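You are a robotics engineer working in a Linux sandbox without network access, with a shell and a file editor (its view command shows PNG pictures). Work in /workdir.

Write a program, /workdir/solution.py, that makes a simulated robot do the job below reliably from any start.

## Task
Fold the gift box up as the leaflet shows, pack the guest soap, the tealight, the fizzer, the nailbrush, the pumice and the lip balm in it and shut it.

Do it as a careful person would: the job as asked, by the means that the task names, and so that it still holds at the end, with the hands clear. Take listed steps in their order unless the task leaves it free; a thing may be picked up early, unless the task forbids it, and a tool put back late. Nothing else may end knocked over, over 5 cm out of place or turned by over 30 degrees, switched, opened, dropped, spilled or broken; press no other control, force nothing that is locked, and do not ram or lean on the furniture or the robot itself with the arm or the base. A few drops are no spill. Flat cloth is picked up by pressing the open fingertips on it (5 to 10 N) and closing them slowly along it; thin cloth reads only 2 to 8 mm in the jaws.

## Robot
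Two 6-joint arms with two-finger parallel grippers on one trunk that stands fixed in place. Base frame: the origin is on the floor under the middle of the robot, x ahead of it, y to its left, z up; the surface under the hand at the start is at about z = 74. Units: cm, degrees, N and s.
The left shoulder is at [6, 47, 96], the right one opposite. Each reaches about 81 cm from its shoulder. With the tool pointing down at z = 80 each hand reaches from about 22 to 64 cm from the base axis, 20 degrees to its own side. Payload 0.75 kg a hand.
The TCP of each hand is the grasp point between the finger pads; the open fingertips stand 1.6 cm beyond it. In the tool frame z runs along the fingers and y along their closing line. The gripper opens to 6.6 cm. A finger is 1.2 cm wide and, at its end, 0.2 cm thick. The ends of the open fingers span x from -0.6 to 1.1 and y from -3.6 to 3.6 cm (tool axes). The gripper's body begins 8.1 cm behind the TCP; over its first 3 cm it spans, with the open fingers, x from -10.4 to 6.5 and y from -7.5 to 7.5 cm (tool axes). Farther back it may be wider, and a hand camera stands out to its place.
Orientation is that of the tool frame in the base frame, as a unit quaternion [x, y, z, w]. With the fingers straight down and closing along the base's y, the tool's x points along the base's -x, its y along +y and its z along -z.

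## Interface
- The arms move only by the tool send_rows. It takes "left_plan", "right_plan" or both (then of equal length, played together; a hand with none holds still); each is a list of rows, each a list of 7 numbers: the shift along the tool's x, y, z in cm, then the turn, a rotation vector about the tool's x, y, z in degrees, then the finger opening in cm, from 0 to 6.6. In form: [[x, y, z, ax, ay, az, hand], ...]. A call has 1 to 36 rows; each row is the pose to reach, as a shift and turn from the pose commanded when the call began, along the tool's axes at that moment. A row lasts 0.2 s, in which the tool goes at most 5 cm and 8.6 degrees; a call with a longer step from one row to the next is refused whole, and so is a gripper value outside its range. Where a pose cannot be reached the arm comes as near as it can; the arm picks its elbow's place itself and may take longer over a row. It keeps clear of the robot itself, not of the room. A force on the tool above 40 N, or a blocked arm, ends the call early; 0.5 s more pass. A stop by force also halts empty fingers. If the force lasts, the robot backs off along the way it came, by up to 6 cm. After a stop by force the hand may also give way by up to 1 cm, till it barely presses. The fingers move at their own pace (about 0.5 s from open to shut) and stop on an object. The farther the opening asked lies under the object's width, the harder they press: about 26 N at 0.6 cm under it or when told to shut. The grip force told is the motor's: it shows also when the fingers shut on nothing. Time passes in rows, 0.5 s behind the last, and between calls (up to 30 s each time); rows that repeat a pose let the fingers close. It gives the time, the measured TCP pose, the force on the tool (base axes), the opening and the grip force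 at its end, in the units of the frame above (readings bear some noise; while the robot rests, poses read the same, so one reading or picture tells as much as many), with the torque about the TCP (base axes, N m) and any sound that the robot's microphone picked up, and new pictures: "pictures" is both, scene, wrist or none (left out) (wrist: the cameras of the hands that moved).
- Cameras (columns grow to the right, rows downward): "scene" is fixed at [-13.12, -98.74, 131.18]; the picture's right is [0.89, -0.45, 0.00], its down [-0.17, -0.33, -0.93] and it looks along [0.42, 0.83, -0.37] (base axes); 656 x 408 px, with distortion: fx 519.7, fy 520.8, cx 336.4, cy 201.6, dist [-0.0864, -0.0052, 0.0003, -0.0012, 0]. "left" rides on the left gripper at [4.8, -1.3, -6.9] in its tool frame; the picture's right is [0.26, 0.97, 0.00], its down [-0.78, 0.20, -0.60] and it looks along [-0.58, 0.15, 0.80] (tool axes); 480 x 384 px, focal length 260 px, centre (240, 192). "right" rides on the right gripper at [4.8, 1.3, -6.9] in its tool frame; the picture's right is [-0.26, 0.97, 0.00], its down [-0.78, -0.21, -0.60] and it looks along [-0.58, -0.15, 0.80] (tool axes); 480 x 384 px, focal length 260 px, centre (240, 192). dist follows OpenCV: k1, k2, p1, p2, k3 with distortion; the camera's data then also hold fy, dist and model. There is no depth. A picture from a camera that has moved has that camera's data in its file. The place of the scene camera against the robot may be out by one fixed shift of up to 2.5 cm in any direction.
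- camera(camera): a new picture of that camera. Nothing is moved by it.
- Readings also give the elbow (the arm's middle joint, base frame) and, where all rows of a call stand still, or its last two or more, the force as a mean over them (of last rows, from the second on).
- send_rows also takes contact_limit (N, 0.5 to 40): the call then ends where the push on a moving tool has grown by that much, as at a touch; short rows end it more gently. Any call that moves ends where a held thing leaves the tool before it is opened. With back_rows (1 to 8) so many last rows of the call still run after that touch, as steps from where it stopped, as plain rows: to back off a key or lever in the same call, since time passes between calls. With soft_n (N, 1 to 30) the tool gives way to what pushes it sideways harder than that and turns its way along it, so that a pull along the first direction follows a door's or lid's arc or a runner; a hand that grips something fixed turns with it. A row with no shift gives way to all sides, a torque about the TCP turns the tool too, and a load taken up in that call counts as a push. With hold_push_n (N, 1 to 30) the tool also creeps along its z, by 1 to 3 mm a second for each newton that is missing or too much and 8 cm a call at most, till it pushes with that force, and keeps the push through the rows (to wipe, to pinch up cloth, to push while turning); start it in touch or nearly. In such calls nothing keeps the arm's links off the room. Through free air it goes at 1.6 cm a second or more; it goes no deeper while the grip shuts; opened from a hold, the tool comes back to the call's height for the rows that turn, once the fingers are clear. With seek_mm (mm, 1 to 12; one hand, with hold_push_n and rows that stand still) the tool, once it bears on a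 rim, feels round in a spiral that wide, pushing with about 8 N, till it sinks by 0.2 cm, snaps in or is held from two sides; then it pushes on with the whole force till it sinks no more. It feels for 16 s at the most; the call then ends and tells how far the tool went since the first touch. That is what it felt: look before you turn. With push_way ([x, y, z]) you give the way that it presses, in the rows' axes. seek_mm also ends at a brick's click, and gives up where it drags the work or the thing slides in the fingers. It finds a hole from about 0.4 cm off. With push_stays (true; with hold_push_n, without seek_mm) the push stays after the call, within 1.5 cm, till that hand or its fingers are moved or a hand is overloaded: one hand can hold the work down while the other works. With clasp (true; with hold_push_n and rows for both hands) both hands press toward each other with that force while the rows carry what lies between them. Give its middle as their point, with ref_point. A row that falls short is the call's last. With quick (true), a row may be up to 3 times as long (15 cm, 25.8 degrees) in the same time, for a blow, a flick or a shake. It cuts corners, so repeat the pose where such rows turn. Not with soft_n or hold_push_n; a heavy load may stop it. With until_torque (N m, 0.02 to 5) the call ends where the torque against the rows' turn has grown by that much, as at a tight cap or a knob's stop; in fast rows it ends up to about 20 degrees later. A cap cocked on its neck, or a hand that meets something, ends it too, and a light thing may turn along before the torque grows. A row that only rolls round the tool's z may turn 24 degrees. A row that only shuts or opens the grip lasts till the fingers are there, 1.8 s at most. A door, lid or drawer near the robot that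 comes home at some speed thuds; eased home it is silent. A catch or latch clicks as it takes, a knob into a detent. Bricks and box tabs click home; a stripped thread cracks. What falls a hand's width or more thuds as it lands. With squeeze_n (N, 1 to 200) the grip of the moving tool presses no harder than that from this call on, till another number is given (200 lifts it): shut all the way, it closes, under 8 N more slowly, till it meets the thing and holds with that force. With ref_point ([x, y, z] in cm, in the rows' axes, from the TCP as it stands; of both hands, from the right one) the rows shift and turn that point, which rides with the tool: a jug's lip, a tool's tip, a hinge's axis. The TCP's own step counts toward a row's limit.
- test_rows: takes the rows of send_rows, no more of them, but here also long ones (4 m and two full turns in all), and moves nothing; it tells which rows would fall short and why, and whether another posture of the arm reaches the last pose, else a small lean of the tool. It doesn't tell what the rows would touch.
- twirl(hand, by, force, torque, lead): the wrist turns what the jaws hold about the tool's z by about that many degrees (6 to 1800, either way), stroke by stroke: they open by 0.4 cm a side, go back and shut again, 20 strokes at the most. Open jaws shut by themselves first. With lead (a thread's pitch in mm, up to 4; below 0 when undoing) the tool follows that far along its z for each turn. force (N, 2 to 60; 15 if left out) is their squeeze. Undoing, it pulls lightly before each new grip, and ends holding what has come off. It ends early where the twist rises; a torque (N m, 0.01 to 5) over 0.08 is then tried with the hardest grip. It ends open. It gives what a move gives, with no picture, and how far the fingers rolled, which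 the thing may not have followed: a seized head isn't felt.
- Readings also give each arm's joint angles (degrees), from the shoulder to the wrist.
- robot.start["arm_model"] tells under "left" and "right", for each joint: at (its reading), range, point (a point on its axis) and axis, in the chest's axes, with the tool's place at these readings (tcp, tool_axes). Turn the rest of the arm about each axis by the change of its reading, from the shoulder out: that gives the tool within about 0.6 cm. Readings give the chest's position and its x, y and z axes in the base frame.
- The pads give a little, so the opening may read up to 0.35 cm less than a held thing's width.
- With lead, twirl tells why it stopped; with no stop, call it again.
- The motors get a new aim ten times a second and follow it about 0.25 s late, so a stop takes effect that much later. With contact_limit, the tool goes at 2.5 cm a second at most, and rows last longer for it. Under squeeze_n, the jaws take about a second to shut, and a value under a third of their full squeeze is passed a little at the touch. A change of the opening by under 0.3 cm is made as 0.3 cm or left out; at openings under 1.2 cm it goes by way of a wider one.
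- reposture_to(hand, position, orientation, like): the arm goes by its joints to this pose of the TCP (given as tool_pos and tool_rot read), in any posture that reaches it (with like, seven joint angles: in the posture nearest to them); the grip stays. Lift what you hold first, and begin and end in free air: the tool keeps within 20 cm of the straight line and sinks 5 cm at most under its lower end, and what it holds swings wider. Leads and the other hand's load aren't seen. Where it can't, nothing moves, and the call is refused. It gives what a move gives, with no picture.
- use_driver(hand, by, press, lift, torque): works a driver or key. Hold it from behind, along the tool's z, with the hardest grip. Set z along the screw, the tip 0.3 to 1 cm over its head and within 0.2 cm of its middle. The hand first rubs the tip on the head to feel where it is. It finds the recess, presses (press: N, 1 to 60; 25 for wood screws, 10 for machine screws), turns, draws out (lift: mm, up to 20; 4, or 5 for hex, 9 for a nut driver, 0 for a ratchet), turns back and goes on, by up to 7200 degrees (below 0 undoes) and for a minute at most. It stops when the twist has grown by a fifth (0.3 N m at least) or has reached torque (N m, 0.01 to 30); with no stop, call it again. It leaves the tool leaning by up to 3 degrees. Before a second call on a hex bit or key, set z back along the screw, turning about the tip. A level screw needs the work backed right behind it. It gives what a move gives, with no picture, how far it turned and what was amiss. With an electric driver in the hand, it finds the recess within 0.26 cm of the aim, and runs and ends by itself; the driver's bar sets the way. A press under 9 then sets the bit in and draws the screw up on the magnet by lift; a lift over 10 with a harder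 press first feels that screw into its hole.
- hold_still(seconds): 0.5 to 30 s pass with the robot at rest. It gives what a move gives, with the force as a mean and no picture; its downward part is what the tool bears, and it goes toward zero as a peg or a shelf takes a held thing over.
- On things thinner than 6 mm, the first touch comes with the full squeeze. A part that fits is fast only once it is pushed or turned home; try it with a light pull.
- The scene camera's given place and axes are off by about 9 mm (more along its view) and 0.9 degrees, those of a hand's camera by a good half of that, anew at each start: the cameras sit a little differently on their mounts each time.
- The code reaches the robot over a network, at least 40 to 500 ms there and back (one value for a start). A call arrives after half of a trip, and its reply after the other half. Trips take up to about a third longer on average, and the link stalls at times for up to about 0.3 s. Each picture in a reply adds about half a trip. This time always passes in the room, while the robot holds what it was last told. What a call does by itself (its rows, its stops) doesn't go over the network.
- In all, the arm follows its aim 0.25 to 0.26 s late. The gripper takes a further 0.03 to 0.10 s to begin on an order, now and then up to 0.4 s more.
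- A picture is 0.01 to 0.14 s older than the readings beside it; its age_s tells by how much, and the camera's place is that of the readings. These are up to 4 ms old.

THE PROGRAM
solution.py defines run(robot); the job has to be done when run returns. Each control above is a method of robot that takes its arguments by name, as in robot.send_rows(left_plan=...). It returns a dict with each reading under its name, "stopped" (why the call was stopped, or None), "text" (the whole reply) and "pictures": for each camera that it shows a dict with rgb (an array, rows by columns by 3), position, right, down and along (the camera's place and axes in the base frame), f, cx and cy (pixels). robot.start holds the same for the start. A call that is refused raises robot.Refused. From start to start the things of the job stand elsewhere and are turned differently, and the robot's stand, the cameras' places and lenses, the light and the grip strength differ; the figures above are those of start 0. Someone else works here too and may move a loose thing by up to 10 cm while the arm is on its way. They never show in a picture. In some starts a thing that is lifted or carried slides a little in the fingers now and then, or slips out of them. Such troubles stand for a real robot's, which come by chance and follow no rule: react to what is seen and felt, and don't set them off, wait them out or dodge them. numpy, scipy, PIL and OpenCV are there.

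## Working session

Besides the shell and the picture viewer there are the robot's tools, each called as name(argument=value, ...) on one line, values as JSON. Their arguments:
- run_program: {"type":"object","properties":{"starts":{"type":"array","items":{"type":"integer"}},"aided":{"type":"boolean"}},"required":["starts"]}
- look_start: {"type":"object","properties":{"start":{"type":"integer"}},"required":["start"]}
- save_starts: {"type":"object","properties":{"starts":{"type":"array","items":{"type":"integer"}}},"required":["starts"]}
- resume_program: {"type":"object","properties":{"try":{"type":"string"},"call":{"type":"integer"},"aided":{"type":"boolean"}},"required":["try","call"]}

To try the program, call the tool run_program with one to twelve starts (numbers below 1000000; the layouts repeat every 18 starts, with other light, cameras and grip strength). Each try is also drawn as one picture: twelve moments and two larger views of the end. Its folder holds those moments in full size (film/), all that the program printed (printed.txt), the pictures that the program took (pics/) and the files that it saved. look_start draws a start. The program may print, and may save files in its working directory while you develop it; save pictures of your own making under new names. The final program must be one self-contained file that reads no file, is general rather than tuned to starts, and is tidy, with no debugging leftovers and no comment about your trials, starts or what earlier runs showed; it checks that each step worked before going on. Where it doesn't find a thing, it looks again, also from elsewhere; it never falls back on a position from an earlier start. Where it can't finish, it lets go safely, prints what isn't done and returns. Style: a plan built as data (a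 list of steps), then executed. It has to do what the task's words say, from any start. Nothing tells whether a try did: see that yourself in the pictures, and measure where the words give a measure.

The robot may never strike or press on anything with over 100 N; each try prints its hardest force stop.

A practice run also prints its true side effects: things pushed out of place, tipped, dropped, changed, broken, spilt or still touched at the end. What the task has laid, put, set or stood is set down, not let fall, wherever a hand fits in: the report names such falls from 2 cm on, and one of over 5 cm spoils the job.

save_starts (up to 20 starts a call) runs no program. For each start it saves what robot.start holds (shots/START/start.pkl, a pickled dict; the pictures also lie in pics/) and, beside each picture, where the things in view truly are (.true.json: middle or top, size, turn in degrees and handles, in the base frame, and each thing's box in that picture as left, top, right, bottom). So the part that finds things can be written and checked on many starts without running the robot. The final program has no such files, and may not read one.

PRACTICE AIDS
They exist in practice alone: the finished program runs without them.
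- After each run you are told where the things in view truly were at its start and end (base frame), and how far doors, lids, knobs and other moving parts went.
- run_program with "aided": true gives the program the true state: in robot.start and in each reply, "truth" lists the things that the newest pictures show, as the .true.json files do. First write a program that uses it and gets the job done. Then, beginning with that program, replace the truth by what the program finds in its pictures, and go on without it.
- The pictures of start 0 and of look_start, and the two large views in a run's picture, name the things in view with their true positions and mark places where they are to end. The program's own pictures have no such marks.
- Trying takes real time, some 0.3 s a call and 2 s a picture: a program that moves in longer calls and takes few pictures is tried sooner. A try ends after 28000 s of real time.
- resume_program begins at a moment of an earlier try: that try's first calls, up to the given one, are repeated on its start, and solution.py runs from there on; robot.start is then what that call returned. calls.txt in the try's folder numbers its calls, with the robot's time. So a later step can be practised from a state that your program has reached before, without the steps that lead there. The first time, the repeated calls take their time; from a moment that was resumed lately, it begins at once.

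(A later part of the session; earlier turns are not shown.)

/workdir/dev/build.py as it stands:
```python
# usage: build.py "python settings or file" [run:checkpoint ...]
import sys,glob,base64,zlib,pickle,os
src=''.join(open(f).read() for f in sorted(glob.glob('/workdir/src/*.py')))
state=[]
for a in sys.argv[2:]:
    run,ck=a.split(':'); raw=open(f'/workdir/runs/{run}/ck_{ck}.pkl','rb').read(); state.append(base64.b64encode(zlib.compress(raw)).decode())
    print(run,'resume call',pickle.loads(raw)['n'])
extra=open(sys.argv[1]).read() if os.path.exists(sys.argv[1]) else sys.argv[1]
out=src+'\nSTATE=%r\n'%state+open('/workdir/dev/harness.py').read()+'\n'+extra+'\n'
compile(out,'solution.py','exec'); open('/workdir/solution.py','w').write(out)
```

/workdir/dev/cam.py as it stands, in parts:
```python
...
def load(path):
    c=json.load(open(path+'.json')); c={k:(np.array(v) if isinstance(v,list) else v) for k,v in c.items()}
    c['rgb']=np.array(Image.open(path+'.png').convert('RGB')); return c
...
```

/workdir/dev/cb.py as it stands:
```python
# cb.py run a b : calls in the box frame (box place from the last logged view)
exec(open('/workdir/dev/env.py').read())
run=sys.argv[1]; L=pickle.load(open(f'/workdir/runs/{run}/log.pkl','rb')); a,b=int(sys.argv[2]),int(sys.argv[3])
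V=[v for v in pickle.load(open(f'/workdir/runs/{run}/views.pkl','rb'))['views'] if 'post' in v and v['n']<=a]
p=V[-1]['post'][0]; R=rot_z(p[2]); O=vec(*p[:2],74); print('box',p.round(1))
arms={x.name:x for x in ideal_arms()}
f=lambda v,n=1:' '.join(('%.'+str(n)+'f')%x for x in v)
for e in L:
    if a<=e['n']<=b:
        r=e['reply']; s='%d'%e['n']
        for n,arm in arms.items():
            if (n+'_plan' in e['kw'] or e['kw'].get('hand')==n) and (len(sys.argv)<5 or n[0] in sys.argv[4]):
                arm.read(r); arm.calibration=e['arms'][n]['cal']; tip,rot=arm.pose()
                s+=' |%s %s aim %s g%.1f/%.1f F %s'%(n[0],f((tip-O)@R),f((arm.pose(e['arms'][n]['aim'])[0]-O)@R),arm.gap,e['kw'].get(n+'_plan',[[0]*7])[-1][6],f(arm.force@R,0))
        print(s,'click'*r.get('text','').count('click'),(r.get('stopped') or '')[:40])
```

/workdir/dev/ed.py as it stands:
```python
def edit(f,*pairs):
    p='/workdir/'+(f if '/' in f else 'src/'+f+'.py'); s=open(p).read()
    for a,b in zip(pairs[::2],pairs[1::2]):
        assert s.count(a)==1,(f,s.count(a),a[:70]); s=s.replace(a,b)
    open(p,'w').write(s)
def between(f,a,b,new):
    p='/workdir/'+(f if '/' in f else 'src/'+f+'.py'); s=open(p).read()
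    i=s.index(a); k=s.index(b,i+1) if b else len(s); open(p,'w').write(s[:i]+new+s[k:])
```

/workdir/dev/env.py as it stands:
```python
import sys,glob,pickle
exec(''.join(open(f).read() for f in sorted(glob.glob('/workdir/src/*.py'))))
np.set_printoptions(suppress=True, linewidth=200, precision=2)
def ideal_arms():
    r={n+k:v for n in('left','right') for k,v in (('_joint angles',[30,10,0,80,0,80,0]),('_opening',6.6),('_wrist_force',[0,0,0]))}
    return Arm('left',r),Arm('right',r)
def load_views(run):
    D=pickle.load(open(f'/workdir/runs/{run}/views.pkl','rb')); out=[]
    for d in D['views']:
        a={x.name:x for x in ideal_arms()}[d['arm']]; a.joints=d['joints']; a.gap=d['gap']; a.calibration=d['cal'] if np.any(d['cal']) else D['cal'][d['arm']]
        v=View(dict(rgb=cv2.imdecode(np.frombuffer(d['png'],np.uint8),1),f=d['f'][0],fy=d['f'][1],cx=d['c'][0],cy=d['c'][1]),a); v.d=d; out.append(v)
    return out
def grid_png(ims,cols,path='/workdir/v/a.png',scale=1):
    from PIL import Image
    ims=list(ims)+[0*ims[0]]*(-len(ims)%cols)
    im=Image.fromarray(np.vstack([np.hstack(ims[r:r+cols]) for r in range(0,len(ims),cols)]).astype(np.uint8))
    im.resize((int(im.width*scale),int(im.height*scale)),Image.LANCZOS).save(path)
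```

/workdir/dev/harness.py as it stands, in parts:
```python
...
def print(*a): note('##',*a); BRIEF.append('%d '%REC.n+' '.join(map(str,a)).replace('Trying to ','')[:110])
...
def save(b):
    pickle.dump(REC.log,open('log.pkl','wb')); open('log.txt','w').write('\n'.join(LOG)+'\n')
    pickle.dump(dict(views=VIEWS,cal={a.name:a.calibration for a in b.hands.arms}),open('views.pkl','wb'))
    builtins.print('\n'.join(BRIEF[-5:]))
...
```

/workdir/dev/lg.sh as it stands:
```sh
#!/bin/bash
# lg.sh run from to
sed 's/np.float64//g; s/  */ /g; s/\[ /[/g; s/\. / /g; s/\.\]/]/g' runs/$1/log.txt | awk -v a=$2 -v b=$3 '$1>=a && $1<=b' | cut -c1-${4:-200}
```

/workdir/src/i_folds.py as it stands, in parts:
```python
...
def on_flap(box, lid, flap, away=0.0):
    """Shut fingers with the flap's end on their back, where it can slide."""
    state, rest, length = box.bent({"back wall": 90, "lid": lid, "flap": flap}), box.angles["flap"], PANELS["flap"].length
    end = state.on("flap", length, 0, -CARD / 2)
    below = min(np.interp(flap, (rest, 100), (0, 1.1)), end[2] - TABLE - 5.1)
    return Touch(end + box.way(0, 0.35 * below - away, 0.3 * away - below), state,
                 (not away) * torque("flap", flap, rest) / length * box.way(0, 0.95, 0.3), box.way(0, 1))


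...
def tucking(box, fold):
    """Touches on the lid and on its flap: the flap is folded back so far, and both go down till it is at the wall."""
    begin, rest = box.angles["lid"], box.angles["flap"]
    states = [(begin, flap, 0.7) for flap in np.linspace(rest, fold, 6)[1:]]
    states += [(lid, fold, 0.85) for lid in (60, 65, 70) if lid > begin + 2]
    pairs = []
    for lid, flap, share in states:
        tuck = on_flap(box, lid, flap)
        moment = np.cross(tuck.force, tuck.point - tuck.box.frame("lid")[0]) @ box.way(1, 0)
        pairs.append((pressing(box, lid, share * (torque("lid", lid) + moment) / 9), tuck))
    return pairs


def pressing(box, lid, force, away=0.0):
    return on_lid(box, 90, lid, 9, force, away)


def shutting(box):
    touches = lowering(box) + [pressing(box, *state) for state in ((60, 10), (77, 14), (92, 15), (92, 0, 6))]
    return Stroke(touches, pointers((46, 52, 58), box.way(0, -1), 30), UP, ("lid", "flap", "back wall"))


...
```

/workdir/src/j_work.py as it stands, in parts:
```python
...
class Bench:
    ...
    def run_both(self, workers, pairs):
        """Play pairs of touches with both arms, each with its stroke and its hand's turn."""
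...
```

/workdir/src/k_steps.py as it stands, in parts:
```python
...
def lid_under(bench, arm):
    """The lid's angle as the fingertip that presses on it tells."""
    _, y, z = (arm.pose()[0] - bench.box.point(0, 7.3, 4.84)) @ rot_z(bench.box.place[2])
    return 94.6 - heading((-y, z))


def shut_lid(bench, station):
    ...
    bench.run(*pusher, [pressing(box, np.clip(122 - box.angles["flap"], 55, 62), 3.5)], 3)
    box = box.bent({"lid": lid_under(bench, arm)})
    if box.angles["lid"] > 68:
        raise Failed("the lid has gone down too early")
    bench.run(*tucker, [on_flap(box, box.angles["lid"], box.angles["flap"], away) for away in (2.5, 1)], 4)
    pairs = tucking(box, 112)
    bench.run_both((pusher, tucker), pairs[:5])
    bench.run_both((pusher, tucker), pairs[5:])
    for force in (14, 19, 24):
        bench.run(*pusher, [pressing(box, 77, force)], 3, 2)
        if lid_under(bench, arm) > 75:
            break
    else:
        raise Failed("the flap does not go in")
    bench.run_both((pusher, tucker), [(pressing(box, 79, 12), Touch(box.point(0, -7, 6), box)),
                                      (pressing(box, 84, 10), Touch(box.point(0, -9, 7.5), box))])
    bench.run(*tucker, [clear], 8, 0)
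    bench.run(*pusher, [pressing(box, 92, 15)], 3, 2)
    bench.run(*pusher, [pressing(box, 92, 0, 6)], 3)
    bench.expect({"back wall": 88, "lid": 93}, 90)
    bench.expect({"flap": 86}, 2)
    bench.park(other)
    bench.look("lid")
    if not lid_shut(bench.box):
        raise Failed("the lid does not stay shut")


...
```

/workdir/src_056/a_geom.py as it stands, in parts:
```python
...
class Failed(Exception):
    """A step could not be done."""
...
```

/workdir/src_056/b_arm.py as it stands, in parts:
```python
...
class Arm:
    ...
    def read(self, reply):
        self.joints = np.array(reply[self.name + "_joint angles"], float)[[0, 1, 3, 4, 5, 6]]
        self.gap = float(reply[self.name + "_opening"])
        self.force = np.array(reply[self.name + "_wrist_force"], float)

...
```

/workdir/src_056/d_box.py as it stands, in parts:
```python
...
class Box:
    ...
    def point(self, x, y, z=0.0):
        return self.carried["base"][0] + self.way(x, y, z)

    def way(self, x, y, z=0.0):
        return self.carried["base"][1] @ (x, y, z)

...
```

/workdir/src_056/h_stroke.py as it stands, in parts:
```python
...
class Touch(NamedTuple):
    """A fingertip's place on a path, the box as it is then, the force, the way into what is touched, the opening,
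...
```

```bash
cd /workdir && dev/lg.sh 058_start18 400 425 230; python dev/cb.py 058_start18 405 418
```

```text
401 1112 == step 17 shut the lid
402 1116 spy BW=40 LBE=90 LLW=97 lid=11 LF=66 RBE=88 RLW=89 WT=83 box [37.2 -3 179.3] l [-2.9 -34.4 34.7] F[-0 -0 0] r [-4.3 27.1 34.8] F[-8 -4 5]
403 1119 spy FW=89 IW=96 LS=92 RS=90 box [37.2 -3 179.3] l [-1.8 -4.6 11.4] F[7 -7 1] r [-4.2 27.2 34.8] F[-7 -4 3]
403 1119 glance l #0 [(0.86)] IW=88~4 err [-0 0.1 0.7] | BAD IW 88/96
404 1121 spy box [37.2 -3 179.3] l [0.1 -7.3 6.1] F[-1 2 3] r [-4.2 27.2 34.7] F[-5 -3 2]
405 1124 spy FW=91 box [37.2 -3 179.3] l [0.2 -7.4 5.3] F[3 -2 23] r [-4.2 27.2 34.7] F[-5 -3 2]
406 1128 spy box [37.2 -3 179.3] l [0.2 -7.4 5.3] F[1 -2 24] r [-0.1 24.7 19.1] F[-1 -1 4]
406 1128 glance r #1 [(0.91)] IW=88~4 err [-0.2 -0.2 1.6] | BAD IW 88/96
406 1128 prepared right q [7 4 125 55 64 -38] hold [42 41 90 42 46 49]
407 1137 spy BW=91 lid=20 box [37.2 -3 179.3] l [0.1 -7.4 5.3] F[2 -7 24] r [0.5 6 9.5] F[6 7 4]
408 1140 spy lid=50 box [37.2 -3 179.3] l [0.2 -7.3 5.3] F[6 -7 23] r [0.4 0.8 10.9] F[6 9 2]
409 1143 spy FW=89 lid=49 box [37.2 -2.8 179.3] l [0.7 -10.7 8.8] F[-8 8 -4] r [0.5 1 10.8] F[5 8 3]
410 1144 spy lid=57 box [37.2 -2.8 179.3] l [0.6 -10.8 8.7] F[-8 7 -4] r [0.5 0.3 9.9] F[5 7 6]
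411 1146 spy lid=58 box [37.2 -2.8 179.3] l [0.6 -8.9 9.7] F[7 -6 2] r [0.5 0.2 9.8] F[4 5 4]
412 1151 spy BW=88 lid=66 LF=122 box [37.3 -2.7 179.3] l [0.6 -4.8 6.9] F[10 -18 2] r [0.5 0.1 9.2] F[2 6 8]
413 1154 spy lid=76 LF=113 box [37.4 -2.8 179.3] l [0.6 -5.6 5 ] F[-4 -4 0] r [0.6 -0.4 8 ] F[6 13 12]
414 1156 !! stopped in row 5 (right hand): the force on the tool passed its limit at 40 N (the reading []
414 1156 spy IW=95 lid=77 LF=111 WT=84 box [37.7 -2.5 179.3] l [0.6 -5.6 5 ] F[-1 -2 -0] r [0.6 -0.6 8.1] F[-3 -3 2]
414 1156 ## Trying to shut the lid: stopped in row 5 (right hand): the force on the tool passed its limit at 40 N (the readings are from after the stop); the commanded pose is now the measured one.
415 1159 spy BW=86 LF=69 box [37.7 -2.5 179.3] l [0.4 -7.2 11 ] F[0 -1 -5] r [0.6 -0.5 8.1] F[-2 -2 -1]
416 1162 spy BW=71 lid=55 box [37.6 -2.5 179.3] l [0.3 -7.1 11.2] F[1 1 -6] r [0.4 4.6 11.4] F[-6 -6 -6]
418 1165 spy BW=70 box [37.6 -2.5 179.3] l [-2.8 -33.3 34.5] F[-8 4 4] r [0.4 4.6 11.4] F[-6 -5 -6]
420 1173 spy BW=50 lid=44 box [37.7 -2.5 179.3] l [-2.6 -33.5 34.4] F[-7 3 1] r [-3.4 28.1 34.1] F[8 4 -6]
421 1176 spy box [37.7 -2.5 179.3] l [-2.6 -33.5 34.4] F[-5 3 1] r [8.1 4.5 25.7] F[3 13 -3]
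421 1176 glance r* #2 [(0.73)] IW=88~4 BW=47~2 lid=46~2 err [0.2 -0.1 -0.4] | BAD IW 88/95
422 1180 spy box [37.7 -2.5 179.3] l [-3.9 -4.3 22.1] F[14 -12 -2] r [8.1 4.5 25.8] F[4 10 -3]
422 1180 glance l* #3 [(0.94)] IW=88~4 flap=70~2 err [-0.2 -0 -0.2] | BAD IW 88/95
423 1183 spy box [37.7 -2.5 179.3] l [-3.9 -4.3 22.2] F[13 -10 -3] r [-3.5 28.3 34.6] F[-9 -4 5]
424 1185 spy box [37.7 -2.5 179.3] l [-2.9 -6.3 10.3] F[-11 7 -4] r [-3.3 28.3 34.6] F[-8 -4 4]
424 1185 glance l #4 [(1.0)] IW=88~4 err [-0.1 0 -0 ] | BAD IW 88/95
425 1188 spy box [37.7 -2.5 179.3] l [0.2 -7.2 5.8] F[-2 2 4] r [-3.3 28.3 34.5] F[-7 -4 4]
box [ 37.2  -2.9 180. ]
405 |l 0.0 -7.3 5.3 aim 0.8 -8.3 2.7 g0.0/0.0 F 3 -2 23  
406 |r 0.1 24.8 19.1 aim 0.1 24.9 19.4 g0.0/0.0 F -1 -1 4  
407 |l 0.0 -7.3 5.3 aim 1.2 -7.9 2.8 g0.0/0.0 F 2 -7 24 |r 0.6 6.1 9.5 aim 0.8 5.8 9.7 g0.0/0.0 F 6 7 4  
408 |l 0.1 -7.3 5.3 aim 1.1 -8.0 2.8 g0.0/0.0 F 6 -7 23 |r 0.4 0.9 10.9 aim 0.8 0.7 11.0 g0.0/0.0 F 6 8 2  
409 |l 0.5 -10.8 8.8 aim 0.4 -10.8 8.8 g0.0/0.0 F -8 8 -4  
410 |r 0.4 0.1 9.9 aim 0.7 0.2 9.7 g0.0/0.0 F 5 7 6  
411 |l 0.4 -9.1 9.7 aim 0.4 -8.9 9.8 g0.0/0.0 F 7 -6 2  
412 |l 0.4 -5.1 6.9 aim 1.5 -3.6 7.5 g0.0/0.0 F 9 -18 2 |r 0.4 -0.1 9.2 aim 0.9 -0.2 9.0 g0.0/0.0 F 2 6 8  
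413 |l 0.4 -5.7 5.0 aim 1.5 -4.1 5.9 g0.0/0.0 F -4 -4 0 |r 0.4 -0.5 8.0 aim 0.8 -0.7 7.5 g0.0/0.0 F 7 13 12  
414 |r 0.1 -1.0 8.1 aim 1.5 -0.8 5.2 g0.0/0.0 F -3 -3 2  stopped in row 5 (right hand): the force
415 |l -0.2 -7.6 11.0 aim -0.4 -7.6 11.5 g0.0/0.0 F 0 -1 -5  
416 |r 0.0 4.1 11.4 aim 0.1 3.8 11.7 g0.0/0.0 F -6 -6 -6  
417 |l -0.3 -7.6 11.6 aim -0.4 -7.6 11.5 g0.0/0.0 F -4 4 -4  
418 |l -3.6 -33.7 34.5 aim -3.6 -33.5 34.4 g0.0/0.0 F -8 4 4  
```

```bash
cd /workdir && dev/lg.sh 057_start21 140 165 200
```

```text
140 373 spy LFE=96 WT=68 box [40.3 0.5 -180.2] l [0.9 -6 4.3] F[7 -10 6] r [-0.2 3 0.8] F[3 5 30]
141 375 spy LFE=94 LS=89 RFE=92 WT=90 box [40.3 0.5 -180.2] l [0.6 -5.9 3.4] F[8 -8 5] r [-0.2 3 0.8] F[-1 2 28]
142 376 spy IW=22 LFE=93 LS=91 RFE=90 WT=99 box [40.3 0.5 -180.2] l [0.6 -5.7 2.9] F[7 -14 5] r [-0.2 3 0.8] F[3 8 30]
143 378 spy IW=29 LFE=92 RFE=91 box [40.3 0.5 -180.2] l [0.6 -5.6 2.6] F[10 -17 10] r [-0.2 3 0.8] F[5 8 29]
144 380 spy IW=39 LFE=91 box [40.3 0.5 -180.2] l [0.4 -5.8 2 ] F[0 -5 13] r [-0.3 3 0.8] F[4 9 29]
145 381 spy IW=49 WT=98 box [40.3 0.5 -180.2] l [0.4 -6 0.5] F[2 -5 14] r [-0.3 3 0.8] F[2 8 28]
146 383 spy FW=90 IW=60 WT=97 box [40.3 0.5 -180.2] l [0.4 -6.3 0.5] F[-6 5 -3] r [-0.3 3 0.8] F[3 7 30]
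147 384 spy FW=89 IW=83 LS=89 WT=83 box [40.3 0.5 -180.2] l [0.4 -6.7 0.5] F[-2 -2 -6] r [-0.3 3 0.8] F[3 7 29]
148 386 spy IW=101 WT=72 box [40.3 0.5 -180.2] l [0.4 -7 0.6] F[-6 4 -4] r [-0.3 3 0.8] F[1 7 30]
149 388 spy FW=90 IW=110 LFE=90 RFE=90 WT=70 box [40.4 0.5 -180.2] l [0.5 -7.2 0.6] F[-4 5 -4] r [-0.2 3 0.8] F[4 6 31]
150 390 spy IW=108 box [40.4 0.6 -180.2] l [0.7 -7.2 2 ] F[-2 3 -7] r [-0.2 3.1 0.8] F[4 5 31]
151 392 spy IW=110 WT=71 box [40.4 0.6 -180.2] l [0.7 -7.2 2.1] F[-2 4 -2] r [-0.2 3.1 0.8] F[3 5 29]
152 394 spy IW=109 box [40.4 0.6 -180.2] l [0.6 -7.2 2.1] F[0 -0 16] r [-0.2 3 0.8] F[3 4 29]
153 396 spy IW=104 WT=77 box [40.4 0.6 -180.2] l [0.7 -7.3 2.1] F[1 0 20] r [-0.2 3 0.8] F[3 5 29]
154 397 !! ['heard: click, click']
154 397 spy IW=100 WT=80 box [40.4 0.6 -180.2] l [0.6 -7.3 2.1] F[8 -9 27] r [-0.2 3 0.8] F[3 4 29]
155 399 spy box [40.4 0.6 -180.2] l [0.7 -7.1 2 ] F[2 -1 1] r [-0.3 3.1 0.8] F[3 5 31]
156 400 spy IW=99 box [40.4 0.6 -180.2] l [0.4 -7 2 ] F[2 -2 -3] r [-0.3 3.1 0.8] F[3 5 30]
157 403 spy box [40.4 0.6 -180.2] l [0.6 -7.1 7.9] F[-0 -0 -6] r [-0.3 3 0.9] F[3 5 30]
158 405 spy box [40.4 0.6 -180.2] l [-2.2 -8.5 16.9] F[-1 1 -5] r [-0.3 3 0.9] F[4 4 29]
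158 405 glance l* #5 [(0.89)] err [-0.1 0.1 0.5] | BAD WT 90/80 IW 89/99
159 407 spy box [40.4 0.6 -180.2] l [-1.1 -29.1 34.7] F[-7 4 5] r [-0.3 3 0.8] F[2 5 30]
160 410 spy box [40.4 0.6 -180.2] l [-1 -29.2 34.7] F[-8 4 4] r [0 3.3 8.6] F[-1 0 -6]
161 412 spy box [40.4 0.6 -180.2] l [-0.9 -29.2 34.7] F[-7 4 2] r [-1.1 32.3 34.6] F[-1 -1 -4]
```

```bash
cd /workdir && dev/lg.sh 058_start18 426 441 200; python dev/cb.py 058_start18 429 439; ls runs/058_start18 runs/058_start18/film runs/058_start18/pics | head -60
```

```text
426 1190 spy FW=91 box [37.7 -2.5 179.3] l [0.2 -7.2 5.3] F[6 -7 23] r [-3.3 28.3 34.5] F[-6 -4 4]
427 1196 spy box [37.7 -2.5 179.3] l [0.2 -7.2 5.4] F[6 -7 24] r [0.2 15.1 12.5] F[-1 1 3]
427 1196 glance r #5 [0.0] IW=88~4 err [-0.1 0 -0 ] | BAD IW 88/95
428 1200 spy LBE=89 box [37.7 -2.5 179.3] l [0.2 -7.2 5.3] F[5 -7 24] r [16.4 0.3 24.6] F[3 11 -2]
428 1200 glance r* #6 [(0.8)] IW=88~4 err [0 -0 -0.6] | BAD IW 88/95
429 1205 spy box [37.7 -2.6 179.3] l [0.2 -7.3 5.3] F[5 -6 24] r [0.2 15 12.6] F[-2 -0 3]
429 1205 prepared right q [25 20 114 53 56 122] hold [41 41 90 42 47 87]
430 1212 spy lid=59 box [37.7 -2.6 179.3] l [0.3 -7.3 5.4] F[4 -7 26] r [0.3 0.2 10.8] F[1 3 -6]
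431 1215 spy FW=89 box [37.7 -2.6 179.3] l [0 -11.1 8.7] F[-8 8 -5] r [0.4 0.2 10.9] F[1 2 -5]
432 1216 spy lid=66 box [37.7 -2.6 179.3] l [0 -11.1 8.7] F[-8 7 -4] r [0.4 -0.2 10 ] F[7 7 4]
433 1218 spy box [37.7 -2.6 179.3] l [-0.1 -9.1 9.7] F[8 -8 2] r [0.4 -0.2 10 ] F[6 6 4]
434 1223 spy lid=76 LF=89 box [37.7 -2.6 179.3] l [1 -4.1 7.5] F[7 -10 3] r [0.3 -0.6 9.2] F[1 2 3]
435 1225 spy BW=91 lid=73 LF=92 WT=85 box [37.7 -2.6 179.3] l [0.8 -5 5.6] F[0 -3 5] r [0.2 -1.3 8.9] F[8 13 15]
436 1228 spy WT=95 box [37.7 -2.6 179.3] l [0.3 -5.3 5.6] F[0 -5 4] r [-0.1 -1.7 8.7] F[13 20 31]
437 1229 spy LF=93 box [37.7 -2.6 179.3] l [0.3 -5.3 5.6] F[0 -4 4] r [-0.2 -1.7 8.7] F[6 16 34]
438 1231 !! stopped in row 3 (right hand): the force on the tool passed its limit at 40 N (the reading []
438 1231 spy BW=89 lid=74 LF=91 box [37.7 -2.6 179.3] l [0.3 -5.4 5.5] F[1 0 0] r [0 -1.9 9.1] F[1 1 2]
438 1231 ## Trying to shut the lid: stopped in row 3 (right hand): the force on the tool passed its limit at 40 N (the readings are from after the stop); the commanded pose is now the measured one.
439 1234 spy LLW=96 LS=91 LF=69 box [37.7 -2.6 179.3] l [0.1 -7 11.8] F[1 1 -6] r [-0.1 -1.8 9.1] F[2 3 2]
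440 1237 spy IW=84 lid=60 box [38.2 -4.6 -179.7] l [0.4 -9 11.9] F[-0 -0 -5] r [-0.2 -1.4 14.6] F[-8 -6 -5]
box [ 37.8  -2.5 178.7]
429 |r 0.0 15.0 12.6 aim 0.1 15.0 12.7 g0.0/0.0 F -2 -0 3  
430 |l 0.3 -7.2 5.4 aim 1.3 -8.0 2.7 g0.0/0.0 F 4 -7 26 |r 0.4 0.3 10.8 aim 0.5 0.2 10.7 g0.0/0.0 F 1 3 -6  
431 |l 0.2 -11.0 8.7 aim -0.0 -11.0 8.7 g0.0/0.0 F -8 8 -5  
432 |r 0.4 -0.1 10.0 aim 0.5 -0.0 9.8 g0.0/0.0 F 7 7 4  
433 |l 0.0 -9.1 9.7 aim -0.0 -9.1 9.8 g0.0/0.0 F 9 -8 2  
434 |l 1.0 -4.0 7.5 aim 1.3 -3.8 7.6 g0.0/0.0 F 7 -10 3 |r 0.4 -0.5 9.2 aim 0.7 -0.4 9.0 g0.0/0.0 F 1 2 3  
435 |l 0.9 -4.9 5.6 aim 1.2 -4.3 5.8 g0.0/0.0 F 0 -3 5 |r 0.2 -1.2 8.9 aim 0.6 -1.0 7.5 g0.0/0.0 F 8 13 15  
436 |r -0.1 -1.6 8.7 aim 1.2 -1.0 5.2 g0.0/0.0 F 13 20 31  
437 |r -0.1 -1.6 8.7 aim 1.6 -0.9 4.5 g0.0/0.0 F 5 16 34  
438 |r 0.1 -1.8 9.1 aim 2.1 -0.8 3.8 g0.0/0.0 F 1 1 2  stopped in row 3 (right hand): the force
439 |l 0.2 -7.0 11.8 aim -0.1 -6.8 12.0 g0.0/0.0 F 1 1 -6  
runs/058_start18:
calls.txt
ck_17.pkl
film
film.png
log.pkl
log.txt
pics
printed.txt
solution.py
views.pkl

runs/058_start18/film:
00_0s.png
01_111s.png
02_374s.png
03_822s.png
04_1121s.png
05_1151s.png
06_1180s.png
07_1191s.png
08_1212s.png
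09_1223s.png
10_1234s.png
11_1245s.png

runs/058_start18/pics:
457_right.json
457_right.png
458_right.json
458_right.png
458_scene.json
458_scene.png
459_left.json
459_left.png
459_scene.json
459_scene.png
460_left.json
460_left.png
460_scene.json
460_scene.png
461_left.json
461_left.png
461_scene.json
461_scene.png
462_right.json
462_right.png
462_scene.json
462_scene.png
463_left.json
463_left.png
463_right.json
463_right.png
463_scene.json
463_scene.png
464_left.json
464_left.png
464_right.json
464_right.png
464_scene.json
```

View /workdir/runs/058_start18/film.png

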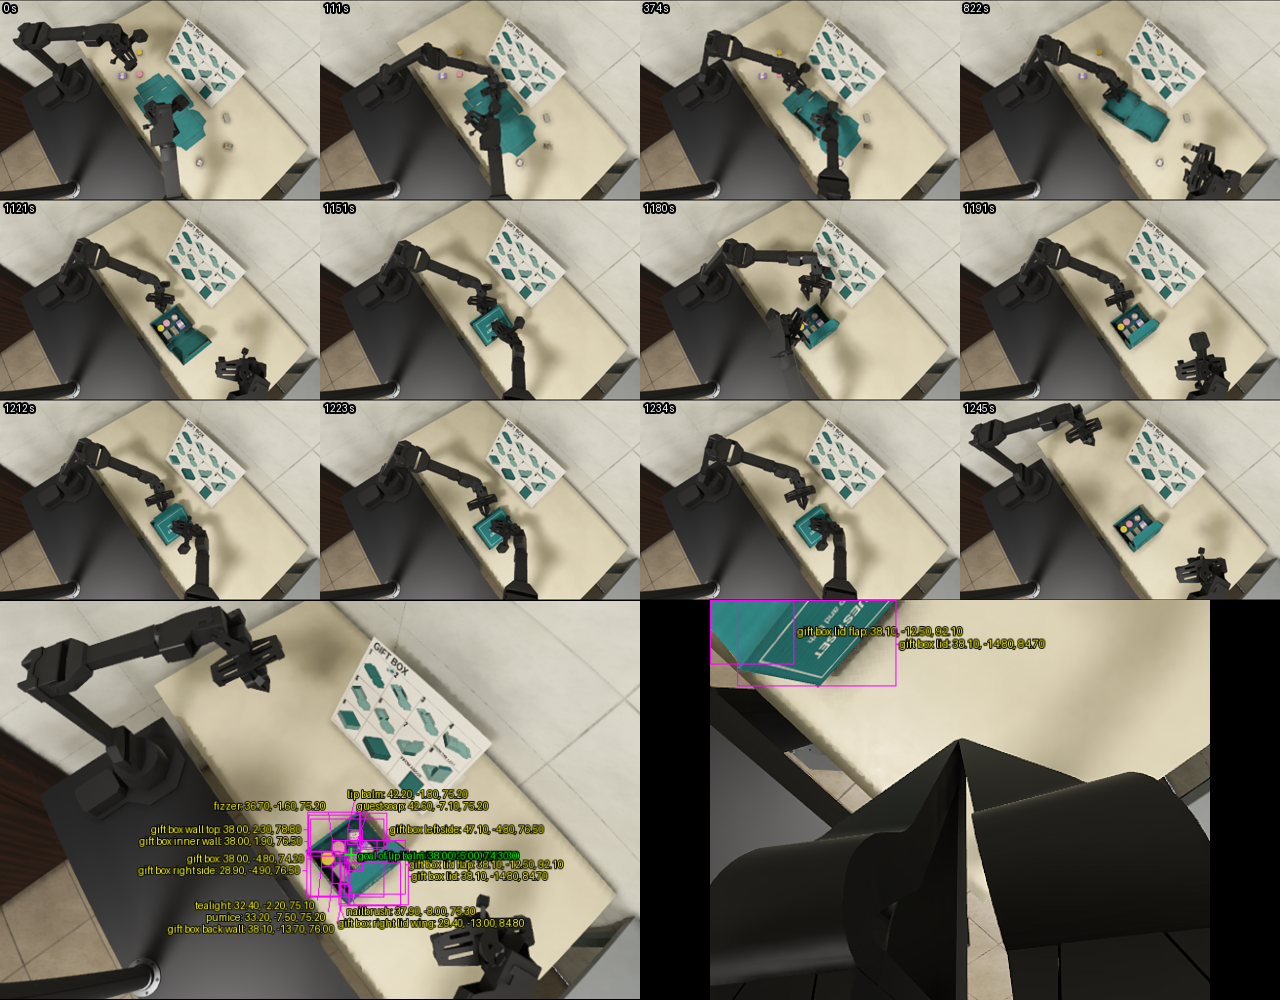

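```bash
cd /workdir && ls runs/058_start18/pics | grep png | tr '\n' ' ' | cut -c1-900; python - <<'EOF'
import json,glob
from PIL import Image
for k in (467,468,469,470):
    for f in sorted(glob.glob(f'/workdir/runs/058_start18/pics/{k}_*.json')):
        d=json.load(open(f)); print(f[-14:],list(d)[:12]); break
ims=[Image.open(f'/workdir/runs/058_start18/pics/{n}.png').convert('RGB') for n in ('467_left','468_left','467_scene','468_scene')]
W=Image.new('RGB',(1280,900))
for i,im in enumerate(ims):
    if i>1: im=im.crop((230,90,450,266))
    W.paste(im.resize((640,512 if i<2 else 512),Image.LANCZOS),((i%2)*640,(i//2)*450))
W.save('/workdir/v/a.png')
EOF
```

```text
457_right.png 458_right.png 458_scene.png 459_left.png 459_scene.png 460_left.png 460_scene.png 461_left.png 461_scene.png 462_right.png 462_scene.png 463_left.png 463_right.png 463_scene.png 464_left.png 464_right.png 464_scene.png 465_left.png 465_scene.png 466_right.png 466_scene.png 467_left.png 467_scene.png 468_left.png 468_right.png 468_scene.png 469_left.png 469_right.png 469_scene.png 470_right.png 470_scene.png 471_left.png 471_scene.png 472_right.png 472_scene.png 474_left.png 474_scene.png 476_right.png 476_scene.png 477_right.png 477_scene.png 478_left.png 478_scene.png 479_right.png 479_scene.png 480_left.png 480_scene.png 481_left.png 481_scene.png 482_left.png 482_scene.png 483_right.png 483_scene.png 484_right.png 484_scene.png 485_right.png 485_scene.png 486_left.png 486_right.png 486_scene.png 487_left.png 487_scene.png 488_right.png 488_scene.png 489_left.png 489_scen
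/467_left.json ['position', 'right', 'down', 'along', 'f', 'cx', 'cy', 'age_s']
/468_left.json ['position', 'right', 'down', 'along', 'f', 'cx', 'cy', 'age_s']
/469_left.json ['position', 'right', 'down', 'along', 'f', 'cx', 'cy', 'age_s']
470_right.json ['position', 'right', 'down', 'along', 'f', 'cx', 'cy', 'age_s']
```

View /workdir/v/a.png

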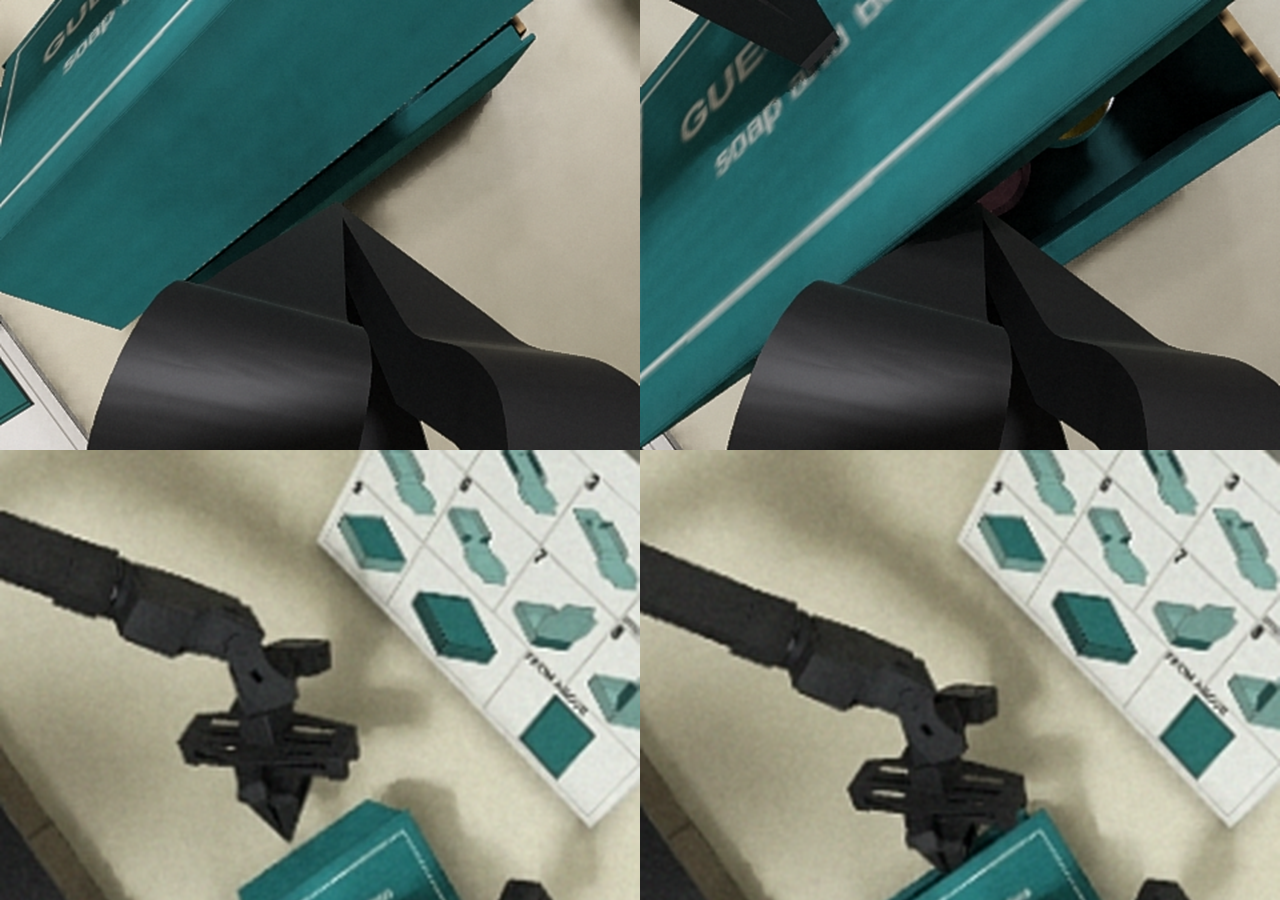

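```bash
cd /workdir && cat > dev/pp.py <<'EOF'
# pp.py run name name ... : pictures side by side
import sys
from PIL import Image
run=sys.argv[1]; names=sys.argv[2:]; W=Image.new('RGB',(560*min(len(names),2),448*((len(names)+1)//2)))
for i,n in enumerate(names):
    im=Image.open(f'/workdir/runs/{run}/pics/{n}.png').convert('RGB')
    if 'scene' in n: im=im.crop((240,170,460,346))
    W.paste(im.resize((560,448),Image.LANCZOS),((i%2)*560,(i//2)*448))
W.save('/workdir/v/a.png')
EOF
python dev/pp.py 058_start18 469_left 469_right 470_right 470_scene
```

```text
(no output)
```

View /workdir/v/a.png

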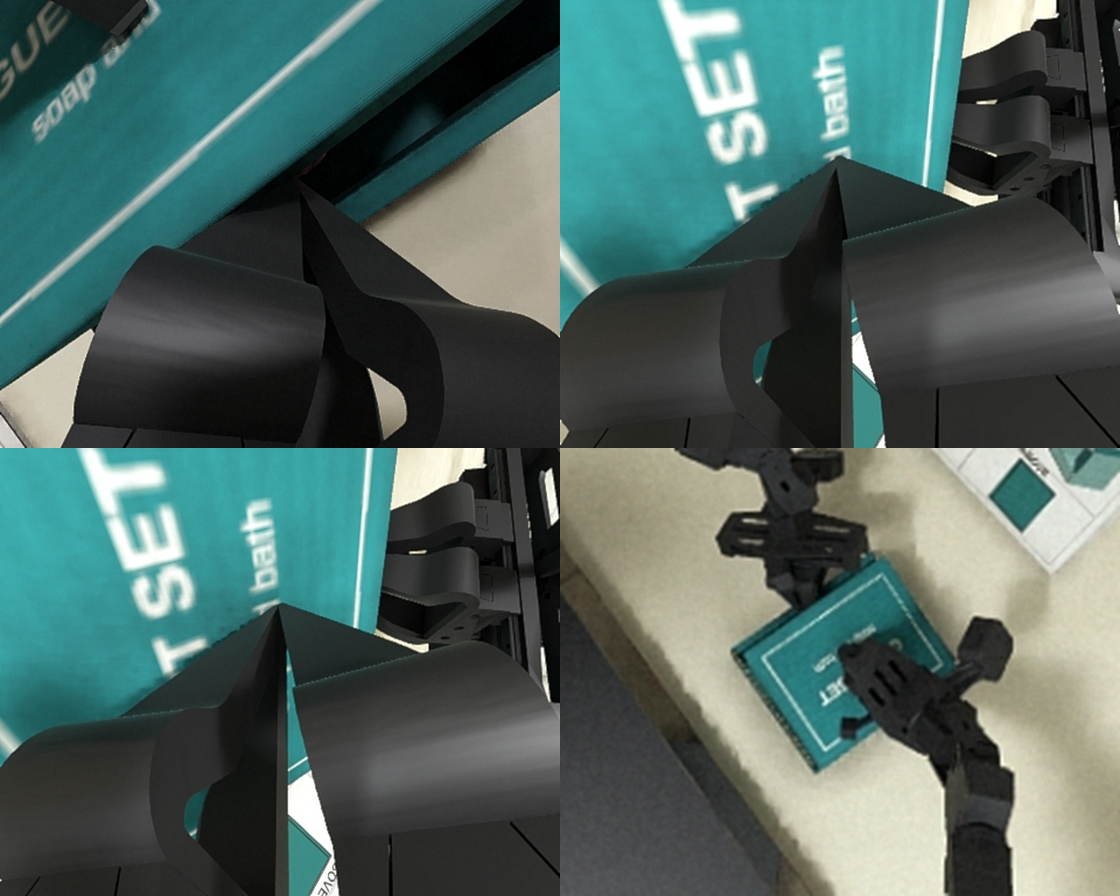

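```bash
cd /workdir && cat > /tmp/e4.py <<'EOF'
exec(open('/workdir/dev/ed.py').read())
edit('i_folds','np.interp(flap, (rest, 100), (0, 1.1))','np.interp(flap, (rest, 100), (0.8, 1.6))','(begin, flap, 0.7)','(begin, flap, 0.5)','(lid, fold, 0.85)','(lid, fold, 0.75)',
'def pressing(box, lid','''def leaving(box):
    """Touches on the lid, which goes on down, and of the fingers that draw back from its flap."""
    return [(pressing(box, lid, 10), Touch(box.point(0, y, z), box, box.way(0, push), box.way(0, 1)))
            for lid, y, z, push in ((73, -5.2, 5.1, 7), (75, -5.3, 5.1, 7), (76, -5.7, 5.2, 6), (78, -6.1, 5.4, 5),
                                    (80, -6.6, 5.7, 3), (82, -7.4, 6.2, 0), (84, -9, 7.5, 0))]


def pressing(box, lid''','((60, 10), (77, 14), (92, 15), (92, 0, 6))','((60, 10), (77, 10), (92, 11), (92, 0, 6))')
between('k_steps','    for force in (14, 19, 24):','    bench.run(*pusher, [pressing(box, 92, 0, 6)]','''    bench.run_both((pusher, tucker), leaving(box))
    bench.run(*tucker, [clear], 8, 0)
    if lid_under(bench, arm) < 79:
        raise Failed("the flap does not go in")
    bench.run(*pusher, [pressing(box, 92, 11)], 3, 2)
''')
EOF
python /tmp/e4.py; python dev/build.py "SPY=(4,17); TRIES=1; STEPS=1" 056_start18:17 056_start21:4
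```

```text
056_start18 resume call 401
056_start21 resume call 119
```

resume_program(try="056_start18", call=401, aided=true)

```text
start 18: the program ran to its end; ended at 1176 s after 19 calls; force stops 0; side effects: none; picture: runs/059_start18/film.png
truly, at the start (base frame, cm): gift box middle [42.5, 11.0, 74.1], turned 179.0 degrees; guest soap middle [32.1, 39.8, 74.9], turned -34.0 degrees; gift box inside top [42.5, 10.8, 74.3], turned 179.0 degrees; tealight middle [49.9, 47.4, 74.8], turned -75.0 degrees; fizzer middle [41.1, 34.4, 74.9], turned 77.0 degrees; nailbrush middle [54.8, -31.2, 74.9], turned 130.0 degrees; pumice middle [64.9, -18.9, 74.9], turned -116.0 degrees; lip balm middle [36.8, -27.7, 74.9], turned 26.0 degrees; gift box right lid wing middle [31.8, -8.2, 74.1], turned to 0.0 degrees (shut 90.0, open 0.0); gift box right back ear middle [30.9, 1.5, 74.1], turned to 0.0 degrees (shut 90.0, open 0.0); gift box right front ear middle [31.2, 21.2, 74.1], turned to -0.0 degrees (shut 90.0, open 0.0); gift box inner wall middle [42.7, 26.1, 74.1], turned to 0.0 degrees (shut 90.0, open 0.0); gift box wall top middle [42.7, 23.5, 74.1], turned to -0.0 degrees (shut 90.0, open 0.0); gift box lid middle [42.3, -8.0, 74.1], turned to 0.0 degrees (shut 90.0, open 0.0); gift box front wall middle [42.7, 20.8, 74.1], turned to -0.0 degrees (shut 90.0, open 0.0); gift box back wall middle [42.4, 1.2, 74.1], turned to -0.0 degrees (shut 90.0, open 0.0)
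truly, at the end (base frame, cm): gift box back wall middle [37.3, -10.0, 76.5], turned to 86.8 degrees (shut 90.0, open 0.0); gift box wall top middle [37.3, 4.6, 78.9], turned to 82.9 degrees (shut 90.0, open 0.0); gift box lid middle [37.3, -3.3, 79.5], turned to 87.3 degrees (shut 90.0, open 0.0); gift box inner wall middle [37.3, 4.3, 76.6], turned to 96.1 degrees (shut 90.0, open 0.0); gift box left side middle [46.4, -2.5, 76.5], turned to 91.5 degrees (shut 90.0, open 0.0); gift box right lid wing middle [28.5, -2.8, 77.8], turned to 88.7 degrees (shut 90.0, open 0.0); leaflet middle [70.9, 12.7, 87.3], turned -88.0 degrees
truly, parts that move: gift box right lid wing turns from 90 (shut) to 0 (open) degrees: 0 at the start, 0 to 89.4 on the way, 88.7 at the end; gift box right back ear turns from 90 (shut) to 0 (open) degrees: 0 at the start, 0 to 88.3 on the way, 88.3 at the end; gift box right front ear turns from 90 (shut) to 0 (open) degrees: -0 at the start, -0 to -0 on the way, -0 at the end; gift box inner wall turns from 90 (shut) to 0 (open) degrees: 0 at the start, 0 to 96.3 on the way, 96.1 at the end; gift box wall top turns from 90 (shut) to 0 (open) degrees: -0 at the start, -0 to 82.9 on the way, 82.9 at the end; gift box lid turns from 90 (shut) to 0 (open) degrees: 0 at the start, 0 to 95.2 on the way, 87.3 at the end; gift box front wall turns from 90 (shut) to 0 (open) degrees: -0 at the start, -0 to 90.5 on the way, 89.4 at the end; gift box back wall turns from 90 (shut) to 0 (open) degrees: -0 at the start, -0 to 90.6 on the way, 86.8 at the end
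reached step 18, call 420, t 1176, real 358
```

```bash
cd /workdir; R=$(ls runs | tail -1); dev/lg.sh $R 407 430 170; python dev/cb.py $R 410 418
```

```text
407 1137 spy BW=91 FW=91 lid=20 box [37.2 -3 179.3] l [0.1 -7.3 5.4] F[3 -7 24] r [0.4 6 9.4] F[5 7 5]
408 1140 spy lid=49 box [37.2 -3 179.3] l [0.1 -7.3 5.4] F[4 -4 24] r [0.3 1 10.8] F[4 7 4]
409 1142 spy FW=89 box [37.2 -2.9 179.3] l [0.5 -10.8 8.7] F[-9 8 -4] r [0.3 0.9 10.9] F[4 7 3]
410 1144 spy lid=57 box [37.2 -2.8 179.3] l [0.5 -10.7 8.7] F[-7 6 -4] r [0.3 0.3 9.9] F[2 4 5]
411 1146 spy box [37.2 -2.8 179.3] l [0.5 -8.6 8.7] F[7 -8 2] r [0.3 0.3 9.9] F[2 4 4]
412 1151 spy BW=89 lid=63 LF=123 box [37.4 -2.7 179.3] l [0.5 -4.7 6.4] F[7 -16 3] r [0.3 0.2 9.4] F[3 6 8]
413 1153 spy lid=70 LF=116 box [37.5 -2.7 178.3] l [0.6 -5.4 4.8] F[-12 3 -10] r [0.3 -0.3 8.4] F[7 14 15]
414 1159 spy BW=88 LLW=96 lid=95 LF=85 box [37.5 -2.7 178.3] l [1 -8.9 7.5] F[-9 7 -6] r [0.6 -0.8 5.1] F[1 2 6]
415 1161 spy box [37.5 -2.7 178.3] l [0.9 -10.5 8.8] F[-9 7 -4] r [0.6 -0.8 5.1] F[1 3 7]
416 1163 spy BW=91 lid=92 LF=88 box [37.5 -2.7 178.3] l [1 -10.5 8.7] F[-8 7 -4] r [0.4 -1.2 5 ] F[6 7 19]
417 1167 spy BW=87 lid=87 LF=91 box [37.5 -2.7 178.3] l [1 -10.5 8.7] F[-7 6 -4] r [0.5 -1.2 10.8] F[1 2 -6]
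418 1170 spy box [37.5 -2.7 178.3] l [-2.1 -33.4 34.4] F[0 -0 -4] r [0.4 -1.3 10.9] F[1 1 -6]
419 1173 spy box [37.5 -2.7 178.3] l [-2.1 -33.5 34.6] F[-1 1 -4] r [-0.8 16.6 27.2] F[-0 0 -4]
419 1173 glance r* #2 [(0.99)] IW=88~4 BW=87~2 lid=88~2 at [37.4 -2.1 180 ]
420 1176 spy box [37.5 -2.7 178.3] l [-2.1 -33.5 34.6] F[-1 2 -3] r [-3.8 27.6 34.3] F[-7 -5 4]
box [ 37.1  -3.2 180.8]
410 |r 0.2 -0.1 9.9 aim 0.5 -0.1 9.7 g0.0/0.0 F 2 3 5  
411 |l 0.1 -9.0 8.7 aim -0.0 -8.9 8.9 g0.0/0.0 F 7 -8 2  
412 |l 0.0 -5.2 6.4 aim 1.3 -3.7 6.9 g0.0/0.0 F 7 -16 3 |r -0.0 -0.4 9.4 aim 0.5 -0.4 9.1 g0.0/0.0 F 3 6 8  
413 |l -0.1 -6.0 4.8 aim 1.2 -4.4 5.9 g0.0/0.0 F -11 4 -10 |r -0.1 -0.9 8.4 aim 0.5 -1.0 7.6 g0.0/0.0 F 8 14 15  
414 |l 0.2 -9.5 7.5 aim -0.0 -9.4 7.5 g0.0/0.0 F -9 7 -6 |r 0.1 -1.4 5.1 aim 0.7 -1.1 4.7 g0.0/0.0 F 1 1 6  
415 |l 0.1 -11.0 8.8 aim -0.0 -11.0 8.8 g0.0/0.0 F -8 8 -4  
416 |r -0.1 -1.7 5.0 aim 0.5 -0.9 3.2 g0.0/0.0 F 6 7 19  
417 |r 0.0 -1.8 10.8 aim -0.0 -1.8 10.9 g0.0/0.0 F 1 2 -6  
418 |l -4.0 -33.8 34.4 aim -4.1 -33.8 34.4 g0.0/0.0 F -0 -0 -4  
```

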